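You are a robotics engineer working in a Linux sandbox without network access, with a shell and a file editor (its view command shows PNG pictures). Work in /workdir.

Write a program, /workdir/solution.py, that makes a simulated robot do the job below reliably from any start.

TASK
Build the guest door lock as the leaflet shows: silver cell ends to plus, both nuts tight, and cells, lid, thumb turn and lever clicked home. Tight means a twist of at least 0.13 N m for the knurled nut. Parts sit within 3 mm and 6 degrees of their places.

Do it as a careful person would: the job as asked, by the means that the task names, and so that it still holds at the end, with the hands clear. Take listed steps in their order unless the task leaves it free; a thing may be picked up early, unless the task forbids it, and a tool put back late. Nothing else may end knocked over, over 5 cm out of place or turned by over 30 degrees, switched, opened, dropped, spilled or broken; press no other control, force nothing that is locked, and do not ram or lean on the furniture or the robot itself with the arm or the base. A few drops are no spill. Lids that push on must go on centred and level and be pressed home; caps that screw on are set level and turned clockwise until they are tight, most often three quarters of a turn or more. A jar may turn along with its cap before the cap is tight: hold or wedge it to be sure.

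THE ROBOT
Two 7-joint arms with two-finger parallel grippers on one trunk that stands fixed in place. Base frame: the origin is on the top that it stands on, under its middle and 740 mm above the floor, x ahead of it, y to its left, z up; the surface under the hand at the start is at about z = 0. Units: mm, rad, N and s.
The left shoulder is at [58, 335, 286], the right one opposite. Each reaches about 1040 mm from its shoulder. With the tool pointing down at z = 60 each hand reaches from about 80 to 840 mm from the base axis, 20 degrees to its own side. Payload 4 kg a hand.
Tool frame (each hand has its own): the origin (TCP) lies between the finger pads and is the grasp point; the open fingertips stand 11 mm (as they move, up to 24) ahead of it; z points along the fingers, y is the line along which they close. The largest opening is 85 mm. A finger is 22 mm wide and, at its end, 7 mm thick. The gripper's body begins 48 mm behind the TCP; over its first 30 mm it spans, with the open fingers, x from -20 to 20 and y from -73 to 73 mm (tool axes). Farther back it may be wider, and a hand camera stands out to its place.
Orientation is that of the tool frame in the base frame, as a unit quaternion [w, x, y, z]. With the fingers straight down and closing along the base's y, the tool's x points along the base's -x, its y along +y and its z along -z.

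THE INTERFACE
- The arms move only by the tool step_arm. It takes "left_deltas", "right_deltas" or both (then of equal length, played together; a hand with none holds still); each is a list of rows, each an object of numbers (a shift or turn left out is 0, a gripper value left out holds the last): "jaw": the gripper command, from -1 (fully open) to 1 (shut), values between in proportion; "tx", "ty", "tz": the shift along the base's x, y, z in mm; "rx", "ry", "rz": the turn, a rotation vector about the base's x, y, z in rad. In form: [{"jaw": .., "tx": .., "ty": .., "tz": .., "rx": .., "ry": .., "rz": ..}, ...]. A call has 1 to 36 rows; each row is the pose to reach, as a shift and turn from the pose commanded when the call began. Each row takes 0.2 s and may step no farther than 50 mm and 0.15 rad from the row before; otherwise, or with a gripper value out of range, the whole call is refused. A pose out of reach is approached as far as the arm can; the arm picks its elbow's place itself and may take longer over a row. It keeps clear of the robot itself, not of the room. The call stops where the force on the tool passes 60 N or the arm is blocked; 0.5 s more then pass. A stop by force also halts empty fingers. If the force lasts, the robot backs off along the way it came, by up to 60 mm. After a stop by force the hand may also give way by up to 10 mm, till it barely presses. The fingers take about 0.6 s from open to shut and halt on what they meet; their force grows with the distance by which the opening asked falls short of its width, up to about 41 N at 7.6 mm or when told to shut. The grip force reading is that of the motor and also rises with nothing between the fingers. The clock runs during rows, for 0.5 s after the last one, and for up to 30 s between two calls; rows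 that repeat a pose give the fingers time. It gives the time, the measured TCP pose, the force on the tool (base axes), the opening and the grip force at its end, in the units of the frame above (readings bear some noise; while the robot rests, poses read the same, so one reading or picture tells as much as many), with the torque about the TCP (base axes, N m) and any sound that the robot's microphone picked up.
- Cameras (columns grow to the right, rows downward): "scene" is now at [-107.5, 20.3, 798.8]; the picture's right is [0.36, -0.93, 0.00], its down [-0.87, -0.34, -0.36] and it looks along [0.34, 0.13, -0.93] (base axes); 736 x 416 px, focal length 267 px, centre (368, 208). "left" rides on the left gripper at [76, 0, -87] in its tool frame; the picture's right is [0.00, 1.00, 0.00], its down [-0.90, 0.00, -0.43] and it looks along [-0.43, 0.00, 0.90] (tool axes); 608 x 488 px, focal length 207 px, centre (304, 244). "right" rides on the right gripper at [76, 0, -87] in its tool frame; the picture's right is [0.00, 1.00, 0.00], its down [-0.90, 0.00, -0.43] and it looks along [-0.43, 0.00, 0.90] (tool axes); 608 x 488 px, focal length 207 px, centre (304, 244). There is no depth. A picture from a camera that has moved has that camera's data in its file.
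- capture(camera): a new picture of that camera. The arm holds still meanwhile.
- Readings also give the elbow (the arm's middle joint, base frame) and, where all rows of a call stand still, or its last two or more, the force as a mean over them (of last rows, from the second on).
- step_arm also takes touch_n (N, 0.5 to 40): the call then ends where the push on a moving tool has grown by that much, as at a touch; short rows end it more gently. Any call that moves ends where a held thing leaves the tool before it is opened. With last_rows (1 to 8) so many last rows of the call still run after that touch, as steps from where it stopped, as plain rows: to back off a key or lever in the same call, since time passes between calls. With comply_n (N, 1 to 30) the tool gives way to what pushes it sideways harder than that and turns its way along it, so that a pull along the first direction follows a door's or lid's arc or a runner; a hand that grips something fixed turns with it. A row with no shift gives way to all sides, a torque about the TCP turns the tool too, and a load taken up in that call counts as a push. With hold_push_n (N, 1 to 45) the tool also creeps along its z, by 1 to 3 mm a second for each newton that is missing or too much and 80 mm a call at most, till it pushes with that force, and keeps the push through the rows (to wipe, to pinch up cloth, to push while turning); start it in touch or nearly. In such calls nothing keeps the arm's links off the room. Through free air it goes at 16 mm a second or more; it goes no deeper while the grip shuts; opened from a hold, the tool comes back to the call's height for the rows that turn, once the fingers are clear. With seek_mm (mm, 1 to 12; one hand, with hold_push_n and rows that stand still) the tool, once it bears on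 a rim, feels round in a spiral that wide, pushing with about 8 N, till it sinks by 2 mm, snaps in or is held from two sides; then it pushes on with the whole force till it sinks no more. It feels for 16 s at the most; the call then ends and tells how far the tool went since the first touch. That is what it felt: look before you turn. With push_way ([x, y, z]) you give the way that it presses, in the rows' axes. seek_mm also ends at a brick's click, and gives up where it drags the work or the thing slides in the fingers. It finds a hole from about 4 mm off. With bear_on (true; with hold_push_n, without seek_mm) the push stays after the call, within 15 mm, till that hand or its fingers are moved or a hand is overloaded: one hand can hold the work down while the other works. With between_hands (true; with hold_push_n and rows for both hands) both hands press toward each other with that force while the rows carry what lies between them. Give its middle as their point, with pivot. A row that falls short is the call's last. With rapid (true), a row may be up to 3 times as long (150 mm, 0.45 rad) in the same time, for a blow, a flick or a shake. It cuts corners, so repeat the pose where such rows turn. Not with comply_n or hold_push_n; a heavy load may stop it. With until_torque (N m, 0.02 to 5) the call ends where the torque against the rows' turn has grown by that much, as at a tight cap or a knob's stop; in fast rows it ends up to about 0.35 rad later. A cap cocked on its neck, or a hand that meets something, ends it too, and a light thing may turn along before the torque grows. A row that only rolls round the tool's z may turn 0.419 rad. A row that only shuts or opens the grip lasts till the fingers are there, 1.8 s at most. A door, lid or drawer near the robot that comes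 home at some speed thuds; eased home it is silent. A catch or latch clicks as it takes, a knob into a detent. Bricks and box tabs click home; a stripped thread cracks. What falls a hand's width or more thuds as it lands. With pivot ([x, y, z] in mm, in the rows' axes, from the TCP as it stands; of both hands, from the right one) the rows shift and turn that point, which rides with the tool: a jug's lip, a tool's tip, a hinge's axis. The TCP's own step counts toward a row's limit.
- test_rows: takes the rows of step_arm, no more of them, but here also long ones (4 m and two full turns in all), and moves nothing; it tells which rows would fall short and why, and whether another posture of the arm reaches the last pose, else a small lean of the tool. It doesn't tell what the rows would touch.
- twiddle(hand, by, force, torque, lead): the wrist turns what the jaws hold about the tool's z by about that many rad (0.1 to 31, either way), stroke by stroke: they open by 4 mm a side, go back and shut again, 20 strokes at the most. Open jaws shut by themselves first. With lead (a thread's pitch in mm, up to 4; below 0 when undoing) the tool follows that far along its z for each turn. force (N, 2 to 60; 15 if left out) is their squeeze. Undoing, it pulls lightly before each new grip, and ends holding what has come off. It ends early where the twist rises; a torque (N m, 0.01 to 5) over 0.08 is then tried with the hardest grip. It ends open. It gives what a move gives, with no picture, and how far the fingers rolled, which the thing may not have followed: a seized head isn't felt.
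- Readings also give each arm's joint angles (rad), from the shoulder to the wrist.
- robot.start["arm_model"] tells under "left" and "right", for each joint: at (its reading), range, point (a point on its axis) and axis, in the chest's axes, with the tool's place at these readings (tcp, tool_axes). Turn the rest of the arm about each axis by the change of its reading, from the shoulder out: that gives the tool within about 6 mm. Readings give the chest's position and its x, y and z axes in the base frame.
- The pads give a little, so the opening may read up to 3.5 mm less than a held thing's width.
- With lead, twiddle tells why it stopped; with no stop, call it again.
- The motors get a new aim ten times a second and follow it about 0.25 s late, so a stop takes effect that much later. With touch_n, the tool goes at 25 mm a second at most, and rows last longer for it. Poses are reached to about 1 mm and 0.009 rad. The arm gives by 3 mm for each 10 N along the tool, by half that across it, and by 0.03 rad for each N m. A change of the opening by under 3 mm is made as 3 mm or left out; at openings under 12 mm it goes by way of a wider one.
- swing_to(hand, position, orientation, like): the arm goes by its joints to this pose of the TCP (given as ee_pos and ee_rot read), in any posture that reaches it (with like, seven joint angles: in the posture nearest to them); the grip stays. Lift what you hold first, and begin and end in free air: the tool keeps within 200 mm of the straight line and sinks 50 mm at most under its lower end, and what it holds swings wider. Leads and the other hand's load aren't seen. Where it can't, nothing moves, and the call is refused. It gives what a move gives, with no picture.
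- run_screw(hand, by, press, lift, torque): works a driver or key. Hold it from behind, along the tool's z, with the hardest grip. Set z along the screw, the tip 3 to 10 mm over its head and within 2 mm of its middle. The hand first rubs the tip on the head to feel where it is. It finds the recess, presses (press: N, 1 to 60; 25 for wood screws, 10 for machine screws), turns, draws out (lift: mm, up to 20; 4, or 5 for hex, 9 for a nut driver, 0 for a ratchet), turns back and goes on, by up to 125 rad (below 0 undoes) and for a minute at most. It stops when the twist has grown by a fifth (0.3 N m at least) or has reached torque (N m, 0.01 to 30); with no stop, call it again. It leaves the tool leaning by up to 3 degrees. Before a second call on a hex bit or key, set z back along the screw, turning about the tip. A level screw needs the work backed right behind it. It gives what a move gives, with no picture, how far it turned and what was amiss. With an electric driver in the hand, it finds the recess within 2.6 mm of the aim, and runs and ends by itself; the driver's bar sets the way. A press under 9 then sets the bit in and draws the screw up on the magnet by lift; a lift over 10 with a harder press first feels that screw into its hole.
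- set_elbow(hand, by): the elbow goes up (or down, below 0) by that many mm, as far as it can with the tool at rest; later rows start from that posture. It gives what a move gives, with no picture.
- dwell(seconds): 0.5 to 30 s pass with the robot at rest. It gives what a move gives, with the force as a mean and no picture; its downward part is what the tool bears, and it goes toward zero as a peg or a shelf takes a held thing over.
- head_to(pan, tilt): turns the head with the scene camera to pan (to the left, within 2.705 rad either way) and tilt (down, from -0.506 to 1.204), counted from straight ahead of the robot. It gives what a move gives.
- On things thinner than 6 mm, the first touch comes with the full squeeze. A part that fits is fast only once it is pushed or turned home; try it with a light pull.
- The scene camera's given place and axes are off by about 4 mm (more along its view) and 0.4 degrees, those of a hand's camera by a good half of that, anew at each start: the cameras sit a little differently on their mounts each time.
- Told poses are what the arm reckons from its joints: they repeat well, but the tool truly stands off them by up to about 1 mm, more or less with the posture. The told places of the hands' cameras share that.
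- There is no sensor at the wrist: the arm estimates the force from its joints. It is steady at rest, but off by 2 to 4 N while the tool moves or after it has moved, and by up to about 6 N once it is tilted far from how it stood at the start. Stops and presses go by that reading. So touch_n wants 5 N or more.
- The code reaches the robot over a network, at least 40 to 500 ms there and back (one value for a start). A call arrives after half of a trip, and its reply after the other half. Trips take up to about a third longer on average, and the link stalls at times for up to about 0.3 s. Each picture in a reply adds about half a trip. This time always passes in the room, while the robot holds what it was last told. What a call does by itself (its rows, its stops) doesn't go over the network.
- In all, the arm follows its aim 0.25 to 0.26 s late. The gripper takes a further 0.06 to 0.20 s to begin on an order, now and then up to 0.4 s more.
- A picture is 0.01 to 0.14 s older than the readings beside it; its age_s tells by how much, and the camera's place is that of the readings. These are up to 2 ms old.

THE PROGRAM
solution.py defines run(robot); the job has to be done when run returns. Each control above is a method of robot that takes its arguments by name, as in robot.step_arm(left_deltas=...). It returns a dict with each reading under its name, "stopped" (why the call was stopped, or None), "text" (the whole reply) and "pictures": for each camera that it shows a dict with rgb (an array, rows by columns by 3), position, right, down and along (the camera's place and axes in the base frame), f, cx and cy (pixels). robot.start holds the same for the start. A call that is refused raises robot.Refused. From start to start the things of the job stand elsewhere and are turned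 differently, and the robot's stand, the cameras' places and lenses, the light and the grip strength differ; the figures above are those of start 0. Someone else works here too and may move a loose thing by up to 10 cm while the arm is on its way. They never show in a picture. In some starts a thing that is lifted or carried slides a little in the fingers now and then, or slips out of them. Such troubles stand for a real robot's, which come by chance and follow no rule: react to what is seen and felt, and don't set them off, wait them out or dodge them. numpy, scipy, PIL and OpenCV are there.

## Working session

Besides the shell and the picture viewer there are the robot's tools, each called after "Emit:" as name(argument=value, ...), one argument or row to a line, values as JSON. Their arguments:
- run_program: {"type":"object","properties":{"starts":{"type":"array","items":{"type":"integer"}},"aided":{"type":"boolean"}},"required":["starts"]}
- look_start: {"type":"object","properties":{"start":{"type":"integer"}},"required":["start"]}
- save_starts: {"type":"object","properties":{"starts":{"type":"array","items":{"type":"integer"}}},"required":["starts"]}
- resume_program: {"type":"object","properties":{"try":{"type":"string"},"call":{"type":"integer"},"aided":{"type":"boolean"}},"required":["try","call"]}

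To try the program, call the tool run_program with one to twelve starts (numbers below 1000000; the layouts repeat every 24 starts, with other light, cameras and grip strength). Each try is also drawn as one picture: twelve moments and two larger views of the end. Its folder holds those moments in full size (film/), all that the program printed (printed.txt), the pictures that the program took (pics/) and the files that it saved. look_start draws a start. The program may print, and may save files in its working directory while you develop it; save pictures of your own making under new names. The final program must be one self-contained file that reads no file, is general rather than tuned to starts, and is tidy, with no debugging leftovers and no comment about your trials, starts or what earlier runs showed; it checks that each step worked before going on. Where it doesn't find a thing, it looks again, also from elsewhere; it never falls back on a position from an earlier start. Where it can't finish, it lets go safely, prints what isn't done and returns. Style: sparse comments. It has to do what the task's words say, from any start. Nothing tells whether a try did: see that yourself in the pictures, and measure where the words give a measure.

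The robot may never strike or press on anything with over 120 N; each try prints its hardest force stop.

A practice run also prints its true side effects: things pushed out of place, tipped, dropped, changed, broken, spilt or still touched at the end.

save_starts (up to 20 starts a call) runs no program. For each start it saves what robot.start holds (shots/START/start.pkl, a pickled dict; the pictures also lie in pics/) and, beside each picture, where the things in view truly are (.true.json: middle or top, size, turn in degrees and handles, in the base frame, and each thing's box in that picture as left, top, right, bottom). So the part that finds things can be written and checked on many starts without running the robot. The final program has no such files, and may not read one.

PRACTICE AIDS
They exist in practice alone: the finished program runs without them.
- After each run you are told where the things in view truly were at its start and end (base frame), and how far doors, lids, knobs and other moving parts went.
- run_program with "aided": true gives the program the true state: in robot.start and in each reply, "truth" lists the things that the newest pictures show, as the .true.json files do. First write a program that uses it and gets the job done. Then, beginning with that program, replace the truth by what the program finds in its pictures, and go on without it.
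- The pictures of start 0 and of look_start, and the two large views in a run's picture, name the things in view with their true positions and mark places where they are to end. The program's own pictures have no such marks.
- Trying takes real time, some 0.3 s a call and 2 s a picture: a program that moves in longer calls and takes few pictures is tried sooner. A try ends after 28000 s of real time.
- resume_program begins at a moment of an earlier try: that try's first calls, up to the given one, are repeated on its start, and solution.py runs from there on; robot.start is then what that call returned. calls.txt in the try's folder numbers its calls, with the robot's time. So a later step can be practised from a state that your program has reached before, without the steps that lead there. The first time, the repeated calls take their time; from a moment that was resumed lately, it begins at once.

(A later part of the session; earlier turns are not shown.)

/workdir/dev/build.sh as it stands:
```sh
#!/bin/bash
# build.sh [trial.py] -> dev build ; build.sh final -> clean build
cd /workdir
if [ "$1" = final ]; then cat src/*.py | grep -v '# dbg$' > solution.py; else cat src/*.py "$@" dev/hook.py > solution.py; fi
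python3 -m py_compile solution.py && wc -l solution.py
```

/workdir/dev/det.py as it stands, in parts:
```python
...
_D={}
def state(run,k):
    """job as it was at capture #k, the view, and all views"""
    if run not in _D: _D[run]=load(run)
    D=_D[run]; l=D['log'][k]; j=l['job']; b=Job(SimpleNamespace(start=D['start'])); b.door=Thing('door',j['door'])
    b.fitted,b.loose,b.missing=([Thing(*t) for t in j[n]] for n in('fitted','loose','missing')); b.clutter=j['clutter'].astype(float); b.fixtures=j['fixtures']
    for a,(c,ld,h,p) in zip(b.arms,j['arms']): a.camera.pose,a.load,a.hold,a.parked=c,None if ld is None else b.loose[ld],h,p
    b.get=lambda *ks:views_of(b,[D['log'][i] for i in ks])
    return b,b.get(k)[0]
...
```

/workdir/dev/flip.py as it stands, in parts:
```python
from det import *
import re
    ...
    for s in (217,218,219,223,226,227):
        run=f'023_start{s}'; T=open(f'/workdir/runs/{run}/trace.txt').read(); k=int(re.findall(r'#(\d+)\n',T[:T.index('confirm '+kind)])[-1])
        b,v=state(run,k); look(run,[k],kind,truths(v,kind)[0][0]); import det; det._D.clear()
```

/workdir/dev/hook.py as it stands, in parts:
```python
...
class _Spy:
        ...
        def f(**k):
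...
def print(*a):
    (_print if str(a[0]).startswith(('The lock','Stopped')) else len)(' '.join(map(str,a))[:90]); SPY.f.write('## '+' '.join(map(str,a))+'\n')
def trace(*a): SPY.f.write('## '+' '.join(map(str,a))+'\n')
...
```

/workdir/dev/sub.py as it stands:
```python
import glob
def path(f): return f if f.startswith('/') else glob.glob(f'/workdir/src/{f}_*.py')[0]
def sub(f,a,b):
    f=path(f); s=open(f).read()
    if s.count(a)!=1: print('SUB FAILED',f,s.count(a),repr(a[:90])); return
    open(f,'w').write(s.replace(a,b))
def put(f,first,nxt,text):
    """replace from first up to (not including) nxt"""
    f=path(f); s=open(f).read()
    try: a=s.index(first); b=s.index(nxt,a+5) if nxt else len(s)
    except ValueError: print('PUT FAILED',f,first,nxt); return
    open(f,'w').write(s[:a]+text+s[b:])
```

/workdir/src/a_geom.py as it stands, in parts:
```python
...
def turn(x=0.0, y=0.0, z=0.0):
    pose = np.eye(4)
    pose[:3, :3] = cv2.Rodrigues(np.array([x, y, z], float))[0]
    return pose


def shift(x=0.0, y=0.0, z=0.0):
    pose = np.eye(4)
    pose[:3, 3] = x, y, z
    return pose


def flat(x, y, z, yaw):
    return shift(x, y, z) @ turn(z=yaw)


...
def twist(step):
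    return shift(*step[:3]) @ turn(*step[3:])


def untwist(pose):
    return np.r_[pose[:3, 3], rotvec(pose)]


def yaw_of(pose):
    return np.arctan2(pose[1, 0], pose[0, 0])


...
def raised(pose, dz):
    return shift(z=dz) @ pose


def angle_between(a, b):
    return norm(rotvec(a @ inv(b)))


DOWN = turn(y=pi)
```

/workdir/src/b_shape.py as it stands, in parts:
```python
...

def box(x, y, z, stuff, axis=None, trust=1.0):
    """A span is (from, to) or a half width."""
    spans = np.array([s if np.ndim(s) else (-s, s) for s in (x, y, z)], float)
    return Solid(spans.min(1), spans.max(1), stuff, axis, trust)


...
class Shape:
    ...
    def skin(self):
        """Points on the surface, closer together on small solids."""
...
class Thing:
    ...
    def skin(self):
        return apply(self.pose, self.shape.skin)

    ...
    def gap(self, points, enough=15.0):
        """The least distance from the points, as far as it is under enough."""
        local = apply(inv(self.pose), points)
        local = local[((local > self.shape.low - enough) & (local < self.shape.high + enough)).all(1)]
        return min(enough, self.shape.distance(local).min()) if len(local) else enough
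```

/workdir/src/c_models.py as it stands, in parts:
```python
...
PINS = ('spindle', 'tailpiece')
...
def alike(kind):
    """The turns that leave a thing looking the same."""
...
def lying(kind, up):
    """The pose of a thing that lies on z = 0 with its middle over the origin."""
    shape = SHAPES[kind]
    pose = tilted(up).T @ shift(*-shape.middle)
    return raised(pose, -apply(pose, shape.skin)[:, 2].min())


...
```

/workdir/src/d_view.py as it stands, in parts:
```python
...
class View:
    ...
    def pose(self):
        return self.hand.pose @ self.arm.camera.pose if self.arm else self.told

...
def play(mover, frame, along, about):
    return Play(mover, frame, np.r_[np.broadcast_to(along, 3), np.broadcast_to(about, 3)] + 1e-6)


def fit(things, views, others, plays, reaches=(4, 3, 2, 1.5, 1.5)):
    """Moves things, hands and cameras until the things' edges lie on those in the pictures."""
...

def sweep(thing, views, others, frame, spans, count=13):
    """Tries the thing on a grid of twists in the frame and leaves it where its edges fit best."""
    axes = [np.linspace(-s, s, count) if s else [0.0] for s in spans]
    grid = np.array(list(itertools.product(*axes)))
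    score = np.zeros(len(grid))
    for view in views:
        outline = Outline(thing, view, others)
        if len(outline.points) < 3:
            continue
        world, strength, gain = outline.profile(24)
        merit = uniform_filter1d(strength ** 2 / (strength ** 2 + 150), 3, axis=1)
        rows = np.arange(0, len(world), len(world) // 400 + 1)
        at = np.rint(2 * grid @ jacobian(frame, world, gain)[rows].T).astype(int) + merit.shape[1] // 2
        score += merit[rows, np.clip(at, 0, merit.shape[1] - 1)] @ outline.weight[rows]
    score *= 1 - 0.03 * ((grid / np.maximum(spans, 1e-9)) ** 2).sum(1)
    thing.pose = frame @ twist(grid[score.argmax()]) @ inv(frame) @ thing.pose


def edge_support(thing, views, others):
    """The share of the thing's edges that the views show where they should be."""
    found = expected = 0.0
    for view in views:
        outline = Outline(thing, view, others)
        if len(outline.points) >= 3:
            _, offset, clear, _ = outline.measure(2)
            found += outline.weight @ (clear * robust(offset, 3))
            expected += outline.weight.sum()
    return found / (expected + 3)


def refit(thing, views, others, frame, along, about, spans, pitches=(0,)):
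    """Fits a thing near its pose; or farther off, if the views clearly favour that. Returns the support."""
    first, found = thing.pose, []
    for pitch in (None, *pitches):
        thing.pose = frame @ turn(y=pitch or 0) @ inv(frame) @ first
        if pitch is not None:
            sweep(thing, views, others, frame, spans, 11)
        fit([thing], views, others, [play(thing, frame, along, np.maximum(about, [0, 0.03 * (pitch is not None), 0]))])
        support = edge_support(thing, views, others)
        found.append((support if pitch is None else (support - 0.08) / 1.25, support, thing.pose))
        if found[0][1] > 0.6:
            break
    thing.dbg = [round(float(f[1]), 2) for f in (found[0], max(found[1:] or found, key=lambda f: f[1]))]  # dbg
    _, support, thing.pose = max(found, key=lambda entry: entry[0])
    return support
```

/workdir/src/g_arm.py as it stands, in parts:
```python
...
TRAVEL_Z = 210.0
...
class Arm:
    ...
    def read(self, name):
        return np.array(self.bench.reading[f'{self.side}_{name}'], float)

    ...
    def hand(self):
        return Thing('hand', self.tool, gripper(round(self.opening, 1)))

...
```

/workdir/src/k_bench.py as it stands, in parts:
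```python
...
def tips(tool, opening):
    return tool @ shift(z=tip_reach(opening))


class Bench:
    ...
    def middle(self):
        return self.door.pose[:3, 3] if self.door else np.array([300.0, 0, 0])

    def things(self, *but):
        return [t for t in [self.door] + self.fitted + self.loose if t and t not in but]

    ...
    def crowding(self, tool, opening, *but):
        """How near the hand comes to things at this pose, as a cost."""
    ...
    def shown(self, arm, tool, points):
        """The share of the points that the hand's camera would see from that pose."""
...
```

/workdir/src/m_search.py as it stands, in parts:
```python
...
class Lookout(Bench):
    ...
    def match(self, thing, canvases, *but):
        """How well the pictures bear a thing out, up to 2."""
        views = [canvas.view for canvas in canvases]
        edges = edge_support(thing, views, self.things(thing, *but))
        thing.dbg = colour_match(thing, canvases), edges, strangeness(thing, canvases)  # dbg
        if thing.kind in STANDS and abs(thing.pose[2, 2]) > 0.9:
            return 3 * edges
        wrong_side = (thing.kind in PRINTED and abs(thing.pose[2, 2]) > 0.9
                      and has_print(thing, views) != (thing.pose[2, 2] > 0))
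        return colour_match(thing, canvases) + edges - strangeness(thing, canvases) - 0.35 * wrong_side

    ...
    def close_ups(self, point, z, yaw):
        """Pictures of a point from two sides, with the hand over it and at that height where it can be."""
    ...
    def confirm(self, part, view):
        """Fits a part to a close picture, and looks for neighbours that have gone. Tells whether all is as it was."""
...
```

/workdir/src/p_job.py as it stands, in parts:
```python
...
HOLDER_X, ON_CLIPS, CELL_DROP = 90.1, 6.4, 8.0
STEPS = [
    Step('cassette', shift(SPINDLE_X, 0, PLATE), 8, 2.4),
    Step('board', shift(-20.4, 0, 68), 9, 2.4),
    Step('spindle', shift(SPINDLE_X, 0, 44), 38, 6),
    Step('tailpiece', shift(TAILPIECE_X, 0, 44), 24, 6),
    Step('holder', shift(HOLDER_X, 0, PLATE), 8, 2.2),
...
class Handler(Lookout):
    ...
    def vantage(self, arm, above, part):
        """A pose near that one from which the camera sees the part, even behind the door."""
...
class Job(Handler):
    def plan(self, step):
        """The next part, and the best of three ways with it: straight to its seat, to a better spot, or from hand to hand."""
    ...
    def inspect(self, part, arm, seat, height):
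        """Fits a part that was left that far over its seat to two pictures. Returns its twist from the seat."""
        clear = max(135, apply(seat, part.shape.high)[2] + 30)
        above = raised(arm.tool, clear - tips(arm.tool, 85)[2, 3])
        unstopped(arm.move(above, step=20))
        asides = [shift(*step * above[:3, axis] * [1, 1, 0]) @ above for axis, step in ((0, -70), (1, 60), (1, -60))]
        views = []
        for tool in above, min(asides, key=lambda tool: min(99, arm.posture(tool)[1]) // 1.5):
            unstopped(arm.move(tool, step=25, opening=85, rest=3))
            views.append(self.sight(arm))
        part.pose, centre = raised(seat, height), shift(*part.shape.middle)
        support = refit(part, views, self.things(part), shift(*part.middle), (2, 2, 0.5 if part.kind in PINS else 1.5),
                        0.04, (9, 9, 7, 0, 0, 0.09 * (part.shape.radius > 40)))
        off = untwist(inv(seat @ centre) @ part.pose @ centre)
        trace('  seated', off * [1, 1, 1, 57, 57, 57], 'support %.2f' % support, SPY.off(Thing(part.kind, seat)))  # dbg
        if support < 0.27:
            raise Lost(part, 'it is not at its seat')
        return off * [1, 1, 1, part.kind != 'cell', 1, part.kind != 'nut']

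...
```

```bash
cd /workdir/dev; export OMP_NUM_THREADS=1; python3 - <<'EOF'
from sub import *
put('d','def sweep(','    score = np.zeros(len(grid))','''def sweep(thing, views, others, frame, spans, count=13):
    """Tries the thing on a grid of twists in the frame. Leaves it where its edges fit best, and returns the good poses."""
    axes = [np.linspace(*from_to(span), count) if span else [0.0] for span in spans]
    grid = np.array(list(itertools.product(*axes)))
''')
put('d','    score *= 1 - 0.03','def edge_support','''    score *= 1 - 0.03 * ((grid / (np.abs(grid).max(0) + 1e-9)) ** 2).sum(1)
    peaks = np.flatnonzero(score == maximum_filter(score.reshape([len(axis) for axis in axes]), 3).ravel())
    poses = [frame @ twist(grid[k]) @ inv(frame) @ thing.pose for k in sorted(peaks, key=lambda k: -score[k])[:6]]
    thing.pose = poses[0]
    return poses


''')
put('d','def refit(',None,'''def refit(thing, views, others, frame, along, about, spans, pitches=(0,)):
    """Fits a thing near its pose; or farther off, if the views clearly favour that. Returns the support."""
    def fitted(pose, about):
        thing.pose = pose
        fit([thing], views, others, [play(thing, frame, along, about)])
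        return edge_support(thing, views, others), thing.pose

    first, found = thing.pose, []
    near = fitted(first, about)
    for pitch in pitches if near[0] < 0.6 else []:
        thing.pose = frame @ turn(y=pitch) @ inv(frame) @ first
        poses = sweep(thing, views, others, frame, spans, 11)[:max(1, 6 // len(pitches))]
        found += [fitted(pose, np.maximum(about, 0.03 * Y)) for pose in poses]
    far = max(found, key=lambda pair: pair[0], default=near)
    thing.dbg = [round(float(f[0]), 2) for f in (near, far)]  # dbg
    support, thing.pose = far if far[0] > 1.25 * near[0] + 0.08 else near
    return support
''')
sub('b','''def box(x, y, z, stuff, axis=None, trust=1.0):
    """A span is (from, to) or a half width."""
    spans = np.array([s if np.ndim(s) else (-s, s) for s in (x, y, z)], float)
''','''def from_to(span):
    """A span is (from, to) or a half width."""
    return span if np.ndim(span) else (-span, span)


def box(x, y, z, stuff, axis=None, trust=1.0):
    spans = np.array([from_to(span) for span in (x, y, z)], float)
''')
sub('p','(9, 9, 7, 0, 0, 0.09 * (part.shape.radius > 40))','(9, 9, (-height, 7), 0, 0, 0.09 * (part.shape.radius > 40))')
sub('m','- 0.35 * wrong_side','- 0.5 * wrong_side')
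EOF
cat > insp.py <<'EOF'
from det import *
import re,sys,glob
for run in sys.argv[1:]:
    L=open(f'/workdir/runs/{run}/trace.txt').read().split('\n'); caps=[]; kind=None; nth={}
    for l in L:
        m=re.match(r'\d+ capture \w+ #(\d+)',l)
        if m: caps.append(int(m[1]))
        if l.startswith('##   seated'):
            b,v=state(run,caps[-2]); V=b.get(*caps[-2:]); step=STEPS[len(b.fitted)]
            if step.kind in('cell',): continue
            for v in V: fit([b.door],[v],b.things(b.door),[play(v.hand,v.hand.pose,1.0,0.002)])
            seat0=b.door.pose@step.seat
            part=min([t for t in b.loose if t.kind==step.kind],key=lambda t:norm(t.pose[:3,3]-seat0[:3,3]))
            seat=min([seat0@a for a in alike(part.kind)],key=lambda s:angle_between(s,part.pose))
            h={'cell': ON_CLIPS, 'lever': 3, 'nut': 5}.get(part.kind, 0)
            part.pose, centre = raised(seat, h), shift(*part.shape.middle)
            s = refit(part, V, b.things(part), shift(*part.middle), (2, 2, 0.5 if part.kind in PINS else 1.5),0.04, (9, 9, (-h,7), 0, 0, 0.09 * (part.shape.radius > 40)))
            off = untwist(inv(seat @ centre) @ part.pose @ centre)
            print(run[-3:],part.kind[:6],(off*[1,1,1,57,57,57]).round(1),part.dbg,l[l.find('TRUE'):][:30])
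    _D.clear()
EOF
sed -i 's/^from det import \*/from det import *\nfrom det import _D/' insp.py
(python3 insp.py 023_start{216,217,218,219,220,221} > /tmp/i1.txt & python3 insp.py 023_start{222,223,224,225,226,227} > /tmp/i2.txt; wait); cat /tmp/i1.txt /tmp/i2.txt | sort -k2,2 -s | cut -c1-110
```

```text
216 board [ 1.  -0.4 -0.5  0.3  0.6  0.1] [0.72, 0.72] TRUE[-1.5 -0.9  1.5] yaw-90.0 
217 board [ 0.6 -0.4  0.3  0.1  0.5 -0.4] [0.85, 0.85] TRUE[ 0.2 -1.1  1. ] yaw-91.0 
218 board [-0.5 -0.4  0.2 -0.3 -0.6  0.1] [0.86, 0.86] TRUE[-0.9 -0.   1.1] yaw-90.0 
219 board [ 0.4 -0.5  0.1 -0.1  0.2  0.1] [0.69, 0.69] TRUE[-0.8 -1.2  1.6] yaw-90.0 
220 board [-0.5 -0.4 -0.1 -0.1  0.1 -0.3] [0.68, 0.68] TRUE[-0.1  0.   1.6] yaw-90.0 
221 board [ 0.4 -0.3 -0.1 -0.2 -0.2  0.5] [0.8, 0.8] TRUE[-0.1 -0.3  1.4] yaw-89.0 
222 board [-0.2 -0.3 -0.2  0.2  0.4 -0.5] [0.81, 0.81] TRUE[-0.  -0.4  1.4] yaw-91.0 
223 board [ 0.7 -0.5 -0.3  0.2  0.2 -0.1] [0.79, 0.79] TRUE[-1.  -0.9  1.4] yaw-90.0 
224 board [-0.6 -0.5  0.3  0.2  0.2  0.1] [0.76, 0.76] TRUE[-1.3  0.9  2.1] yaw-90.0 
225 board [-0.6 -0.5 -0.4 -0.2 -0.6 -0.3] [0.81, 0.81] TRUE[-0.  -0.6  1.3] yaw-90.0 
226 board [ 0.   0.4  0.1 -0.1  0.3 -0.1] [0.69, 0.69] TRUE[-0.   0.2  1.2] yaw-90.0 
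227 board [ 0.1 -0.5 -0.1 -0.1 -0.4 -0.1] [0.8, 0.8] TRUE[-1.1 -0.3  1. ] yaw-90.0 
216 casset [0.  0.8 1.6 2.7 1.4 0. ] [0.69, 0.69] TRUE[-0.6  1.1  0.8] yaw0.0 ti
217 casset [0.1 0.5 1.9 2.8 2.  0.5] [0.73, 0.73] TRUE[0.2 0.9 0.3] yaw91.0 tilt
218 casset [-1.1 -0.   0.7 -2.4  1.  -0.1] [0.79, 0.79] TRUE[0.1 1.  0.4] yaw90.0 tilt
219 casset [-0.9 -0.2 -0.4 -0.1 -0.8 -0.8] [0.69, 0.69] TRUE[0.2 0.8 0.9] yaw-91.0 til
220 casset [ 0.5  0.4 -0.1  1.1  0.6  0.7] [0.76, 0.76] TRUE[-0.1  1.   0.8] yaw90.0 t
221 casset [0.4 0.5 1.3 2.1 2.2 0.9] [0.67, 0.67] TRUE[-0.1  0.7  0.7] yaw-89.0 
222 casset [0.2 0.3 1.7 1.9 2.  0.1] [0.68, 0.68] TRUE[-0.1  0.6  0.7] yaw-180.0
223 casset [-0.5 -0.7  0.1 -2.7  0.3  0.2] [0.7, 0.7] TRUE[-0.1  1.1  0.6] yaw180.0 
224 casset [0.2 0.5 1.7 2.1 2.  0.4] [0.64, 0.64] TRUE[-0.4  0.9  1.3] yaw91.0 t
225 casset [ 0.4 -0.4  1.2 -2.5  1.6 -0.6] [0.71, 0.71] TRUE[-0.   0.4  0.6] yaw-91.0 
226 casset [ 0.   0.8  1.4  2.8  1.9 -0.1] [0.76, 0.76] TRUE[-0.1  1.2  0.5] yaw-90.0 
227 casset [ 0.2  0.3  1.1  2.2  3.2 -0.4] [0.72, 0.72] TRUE[-0.1  0.7  0.2] yaw180.0 
216 cover [ 0.3 -0.5  1.7  0.3  0.3 -0.1] [0.84, 0.84] TRUE[-0.5  0.4  0.8] yaw-90.0 
217 cover [-0.  -0.5  0.7 -0.1  0.1 -0.1] [0.9, 0.9] TRUE[0.2 0.2 0.3] yaw-90.0 til
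218 cover [-1.4 -0.6  0.6 -0.4 -0.5 -0. ] [0.91, 0.91] TRUE[-0.9  1.3  0.4] yaw-90.0 
219 cover [ 0.1 -0.4  0.5  0.2 -0.1 -0. ] [0.85, 0.85] TRUE[0.2 0.1 0.9] yaw-90.0 til
220 cover [-0.2 -0.1  0.4  0.4 -0.  -0.3] [0.89, 0.89] TRUE[-0.1  0.3  0.8] yaw-90.0 
221 cover [-1.7  0.4  0.7  0.2 -0.3  0.1] [0.89, 0.89] TRUE[-0.1  1.   0.7] yaw-90.0 
223 cover [-0.9 -0.2  0.9 -0.2 -0.2 -0.3] [0.81, 0.81] TRUE[-0.   1.4  0.6] yaw-90.0 
225 cover [ 0.3  0.5  0.4 -0.1 -0.1  0. ] [0.9, 0.9] TRUE[-0.  -0.3  0.6] yaw-90.0 
226 cover [-0.9  0.5  0.5  0.1 -0.3 -0. ] [0.92, 0.92] TRUE[-0.1  1.5  0.5] yaw-90.0 
227 cover [-1.4 -0.1  0.6 -0.2 -0.5  0.2] [0.9, 0.9] TRUE[-0.1  1.   0.2] yaw-90.0 
216 holder [ 0.4 -0.4  0.   1.5  1.2  0.1] [0.4, 0.42] TRUE[-0.5  0.6  1. ] yaw-90.0 
217 holder [-0.1  0.3  0.1 -1.  -0.7 -0. ] [0.49, 0.5] TRUE[0.2 0.4 0.5] yaw-90.0 til
218 holder [-0.3 -0.1 -0.2 -0.3 -1.  -0.4] [0.69, 0.69] TRUE[0.2 0.5 0.6] yaw-91.0 til
219 holder [ 0.5 -0.2 -0.4 -0.7  0.5 -0.3] [0.45, 0.45] TRUE[0.2 0.3 1.1] yaw-90.0 til
220 holder [ 0.5 -0.1 -1.   1.1  0.6 -0.5] [0.48, 0.46] TRUE[-0.1  0.5  1.1] yaw-90.0 
221 holder [ 0.5  0.  -0.4  0.2 -0.6 -0.2] [0.57, 0.52] TRUE[-0.1  0.2  0.9] yaw-90.0 
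222 holder [-6.6 -6.5  2.9 -1.4 -0.8 -1. ] [0.33, 0.61] TRUE[-6.   7.1  3.9] yaw-91.0 
223 holder [-0.3 -0.4 -0.6  0.2 -1.4  0.2] [0.61, 0.61] TRUE[0.  0.6 0.9] yaw-90.0 til
224 holder [ 0.1 -0.   0.1  0.5  0.2  0.4] [0.56, 0.56] TRUE[-0.3  0.4  1.6] yaw-90.0 
225 holder [ 0.1 -0.2 -0.6  0.2  0.6  0.4] [0.7, 0.7] TRUE[-0.  -0.1  0.8] yaw-90.0 
226 holder [ 0.3 -0.5 -0.2  0.9 -0.9  0.1] [0.59, 0.59] TRUE[0.1 0.7 0.7] yaw-90.0 til
227 holder [ 0.4  0.   0.1  0.3  0.9 -0.5] [0.62, 0.62] TRUE[-0.   0.2  0.5] yaw-90.0 
218 lever [-0.8  2.   0.9  0.4  0.5  0.6] [0.35, 0.42] TRUE[1.  0.  0.1] yaw-90.0 til
219 lever [-0.3  0.7 -3.9 -2.8  0.  -0.5] [0.44, 0.42] TRUE[1.1 0.8 0.5] yaw-90.0 til
223 lever [ 0.6  2.1  1.2 -0.2 -0.  -0.8] [0.35, 0.41] TRUE[0.8 1.1 0.3] yaw-90.0 til
226 lever [-0.2  0.3 -2.6 -3.6  1.3 -0.7] [0.43, 0.44] TRUE[0.8 0.3 0.1] yaw-90.0 til
218 lid [-0.  -0.1  1.2 -0.9 -0.3  0. ] [0.64, 0.64] TRUE[0.2 0.4 1.4] yaw-90.0 til
219 lid [0.5 0.2 0.7 0.9 0.7 0.1] [0.51, 0.52] TRUE[0.2 0.2 1.9] yaw-90.0 til
221 nut [ 0.1 -0.2  1.4  0.8  2.1 -0. ] [0.66, 0.66] TRUE[-0.1 -0.3  2.1] yaw92.0 t
216 spindl [ 0.2  0.5  0.1  1.  -0.4 -0.4] [0.54, 0.55] TRUE[-0.6  1.1  0.8] yaw-90.0 
217 spindl [-0.   0.5  0.   0.8 -0.3 -0.5] [0.55, 0.53] TRUE[0.2 0.9 0.3] yaw-90.0 til
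218 spindl [-0.5 -0.1 -0.1 -0.8 -0.6  0.4] [0.78, 0.78] TRUE[0.1 1.  0.4] yaw-90.0 til
219 spindl [ 0.1  0.2  0.  -0.1  0.2  0.1] [0.37, 0.36] TRUE[0.2 0.8 0.9] yaw-90.0 til
220 spindl [ 0.2  0.2  0.1  0.1 -0.3 -0.5] [0.57, 0.57] TRUE[-0.1  1.   0.9] yaw-90.0 
221 spindl [ 0.4  1.1 -0.4  1.1 -0.4  2.1] [0.57, 0.57] TRUE[-0.1  0.7  0.7] yaw180.0 
222 spindl [-0.2 -0.5  0.1 -0.4 -0.3  0. ] [0.5, 0.58] TRUE[-0.1  0.6  0.7] yaw-90.0 
223 spindl [-0.6  0.4 -0.   1.5 -0.6 -1.1] [0.59, 0.61] TRUE[-0.1  1.1  0.7] yaw-90.0 
224 spindl [ 0.2  1.5 -0.1  1.5 -0.1  2.2] [0.5, 0.5] TRUE[-0.4  0.9  1.4] yaw180.0 
225 spindl [-0.3 -1.  -0.2 -0.   0.1  0.5] [0.68, 0.68] TRUE[-0.   0.4  0.6] yaw180.0 
226 spindl [-0.1 -1.1 -0.6 -0.6 -1.1  1. ] [0.61, 0.61] TRUE[-0.1  1.2  0.5] yaw-90.0 
227 spindl [-0.  -0.4  0.1 -0.9 -0.2  0.8] [0.56, 0.59] TRUE[-0.1  0.7  0.3] yaw-90.0 
216 tailpi [ 0.3 -0.7  0.1 -1.3  0.2  0.3] [0.61, 0.61] TRUE[-0.5  1.1  0.8] yaw-90.0 
217 tailpi [ 0.6 -0.1  0.  -0.6  0.3  0.6] [0.74, 0.74] TRUE[0.2 0.9 0.3] yaw-90.0 til
218 tailpi [-0.5  0.3 -0.1 -0.1  0.4  0.1] [0.69, 0.69] TRUE[0.1 1.  0.4] yaw-90.0 til
219 tailpi [-0.3 -0.1  0.   0.6 -0.2 -0.2] [0.46, 0.52] TRUE[0.2 0.8 0.9] yaw-90.0 til
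220 tailpi [ 0.1 -0.4  0.2 -0.6 -0.1 -0.8] [0.56, 0.58] TRUE[-0.1  1.   0.9] yaw-90.0 
221 tailpi [ 0.  -0.9 -0.3  0.1  0.4  0.2] [0.61, 0.61] TRUE[-0.1  0.7  0.7] yaw-90.0 
222 tailpi [ 0.3 -0.5 -0.1 -2.3  0.2 -1.5] [0.64, 0.64] TRUE[-0.1  0.6  0.7] yaw-90.0 
223 tailpi [ 0.4 -0.3 -0.2 -2.1  0.2 -1.4] [0.62, 0.62] TRUE[-0.   1.1  0.7] yaw-90.0 
224 tailpi [ 0.   0.2 -0.1 -1.3 -0.5  0.8] [0.56, 0.58] TRUE[-0.3  0.9  1.4] yaw-90.0 
225 tailpi [ 0.1 -0.5 -0.1  0.3  0.   0.1] [0.58, 0.58] TRUE[-0.   0.4  0.6] yaw-90.0 
226 tailpi [-1.  -0.4 -0.2  1.5  1.1 -0. ] [0.64, 0.64] TRUE[-0.1  1.2  0.5] yaw-90.0 
227 tailpi [ 0.1 -0.8  0.1 -2.4 -0.1  1.7] [0.62, 0.62] TRUE[-0.1  0.7  0.3] yaw-90.0 
217 thumb  [-0.2  0.2 -0.2  0.1  1.9  0.1] [0.59, 0.59] TRUE[0.2 0.9 2.3] yaw-90.0 til
219 thumb  [-0.4  0.2  0.4  0.7 -0.2  0.2] [0.5, 0.5] TRUE[0.2 0.8 2.9] yaw-90.0 til
226 thumb  [-0.6  0.1  0.  -0.3  1.   0.2] [0.57, 0.6] TRUE[-0.1  1.2  2.5] yaw90.0 t
227 thumb  [ 0.9 -0.4 -0.4  0.4 -0.4 -0.2] [0.55, 0.57] TRUE[-0.1  0.7  2.3] yaw90.0 t
```

```bash
cd /workdir/dev; export OMP_NUM_THREADS=1; ./p <<'EOF'
from det import *
import time
for run,k,xy in (('023_start216',65,(274,-149)),('023_start225',79,(45,-422))):
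    b,v=state(run,k)
    nut=min([t for t in b.loose+b.missing if t.kind=='nut' and t.pose is not None],key=lambda t:norm(t.middle[:2]-xy)); print(run,nut.middle,nut in b.loose)
    step=STEPS[len(b.fitted)]; t=time.time()
    part,how,ways=b.plan(step); way=ways[0]; arm=way.arm
    above = raised(way.tool, max(part.skin[:, 2].max() + 30, 80) - tips(way.tool, 85)[2, 3])
    while above[2, 3] < TRAVEL_Z - 20 and b.crowding(above, 85) > 1: above = raised(above, 20)
    va=b.vantage(arm,above,part)
    print(' shown',b.shown(arm,above,part.skin[::5]),b.shown(arm,va,part.skin[::5]),above[:3,3],va[:3,3],time.time()-t)
    b.pictures=lambda stops:[(a and a.side,None if a is None else (t[:3,3].round(),round(yaw_of(t@DOWN),1))) for a,t in stops]
    t=time.time(); print(b.close_ups(nut.middle,170,0),b.close_ups(nut.middle,85,pi/2),time.time()-t)
    try: print(b.confirm(nut,v))
    except Lost as e: print('lost',e)
EOF
```

```text
023_start216 [ 273.99 -149.75    6.68] True
plan nut direct right 4.3 lean 0.00 0.00 31.6 [ 274.01 -153.75   30.08] [297.5   30.41 116.25] 
 shown 0.0 1.0 [ 274.01 -153.75   91.2 ] [ 274.51 -273.75  131.2 ] 3.2733049392700195
[('right', (array([ 314., -150.,  170.]), np.float64(0.0))), ('right', (array([ 234., -150.,  170.]), np.float64(3.1)))] [('right', (array([ 237., -135.,   85.]), np.float64(2.8))), ('right', (array([ 274., -190.,   85.]), np.float64(-1.6)))] 0.07101726531982422
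  confirm nut -0.35 [-0.4   0.06  0.01] [ 7.14 -8.6  -0.   -0.21] [0.0, 0.0] 
lost it is not where it was
023_start225 [  45.   -420.62    6.54] True
plan nut detour right 12.8 lean 0.79 0.26 31.6 [  45.01 -430.91   27.08] [ 152.86 -607.14   33.56] 
 shown 1.0 1.0 [  45.01 -430.91   87.92] [  45.01 -430.91   87.92] 26.082420825958252
[('right', (array([ 134., -470.,  170.]), np.float64(0.0))), ('right', (array([  61., -493.,  170.]), np.float64(-2.5)))] [('right', (array([ 134., -471.,  210.]), np.float64(-0.0))), ('right', (array([  94., -510.,  210.]), np.float64(-1.6)))] 0.5760297775268555
  confirm nut 0.19 [-0.23  0.48  0.06] [-0.43  0.47  0.01  0.  ] [0.34, -0.08] 
True
```

```bash
cd /workdir/dev; export OMP_NUM_THREADS=1; ./p <<'EOF'
from det import *
import time
for run,k,kind,xy,nf in (('023_start216',20,'tailpiece',(445,208),3),('023_start220',20,'spindle',(132,-65),2),('023_start221',20,'spindle',(429,-112),2)):
    for yaw in (0.2,1.3):
        b,v=state(run,k)
        b.fitted=[]
        for s in STEPS[:nf]:
            t=next((t for t in b.loose if t.kind==s.kind),None)
            if t: b.loose.remove(t)
            b.fitted.append(Thing(s.kind,b.door.pose@s.seat))
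        p=next(t for t in b.loose if t.kind==kind); p.pose=flat(*xy,0,yaw)@lying(kind,X)
        print(run,kind,yaw,'gap',min(t.gap(p.skin) for t in b.things(p)))
        t=time.time()
        try: b.plan(STEPS[nf])
        except Trouble as e: print('  ',e)
        print('  ',round(time.time()-t),'s')
EOF
```

```text
023_start216 tailpiece 0.2 gap 15.0
plan tailpiece direct left 24.9 lean 0.79 0.79 20 [472.08 213.49  26.49] [319.02 106.86  99.83] 
   12 s
023_start216 tailpiece 1.3 gap 15.0
plan tailpiece direct left 10.7 lean 0.79 0.79 20 [452.39 234.63  26.49] [319.02 106.86  99.83] 
   7 s
023_start220 spindle 0.2 gap 15.0
plan spindle detour left 33.2 lean 0.00 0.00 22 [132.  -65.   26.3] [412.5   42.5   27.08] 
   28 s
023_start220 spindle 1.3 gap 15.0
plan spindle detour left 38.6 lean 0.26 0.26 22 [132.23 -64.16  27.79] [412.5   43.37  29.09] 
   26 s
023_start221 spindle 0.2 gap 15.0
plan spindle detour left 32.4 lean 0.00 0.00 22 [ 429.  -112.    26.3] [437.5  -72.5   27.08] 
   23 s
023_start221 spindle 1.3 gap 15.0
plan spindle direct left 10.3 lean 0.79 0.79 22 [437.74 -80.5   26.54] [267.68 -98.75 111.95] 
   7 s
```

```bash
cd /workdir; cp -r src old/src7; dev/build.sh
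```

```text
2139 solution.py
```

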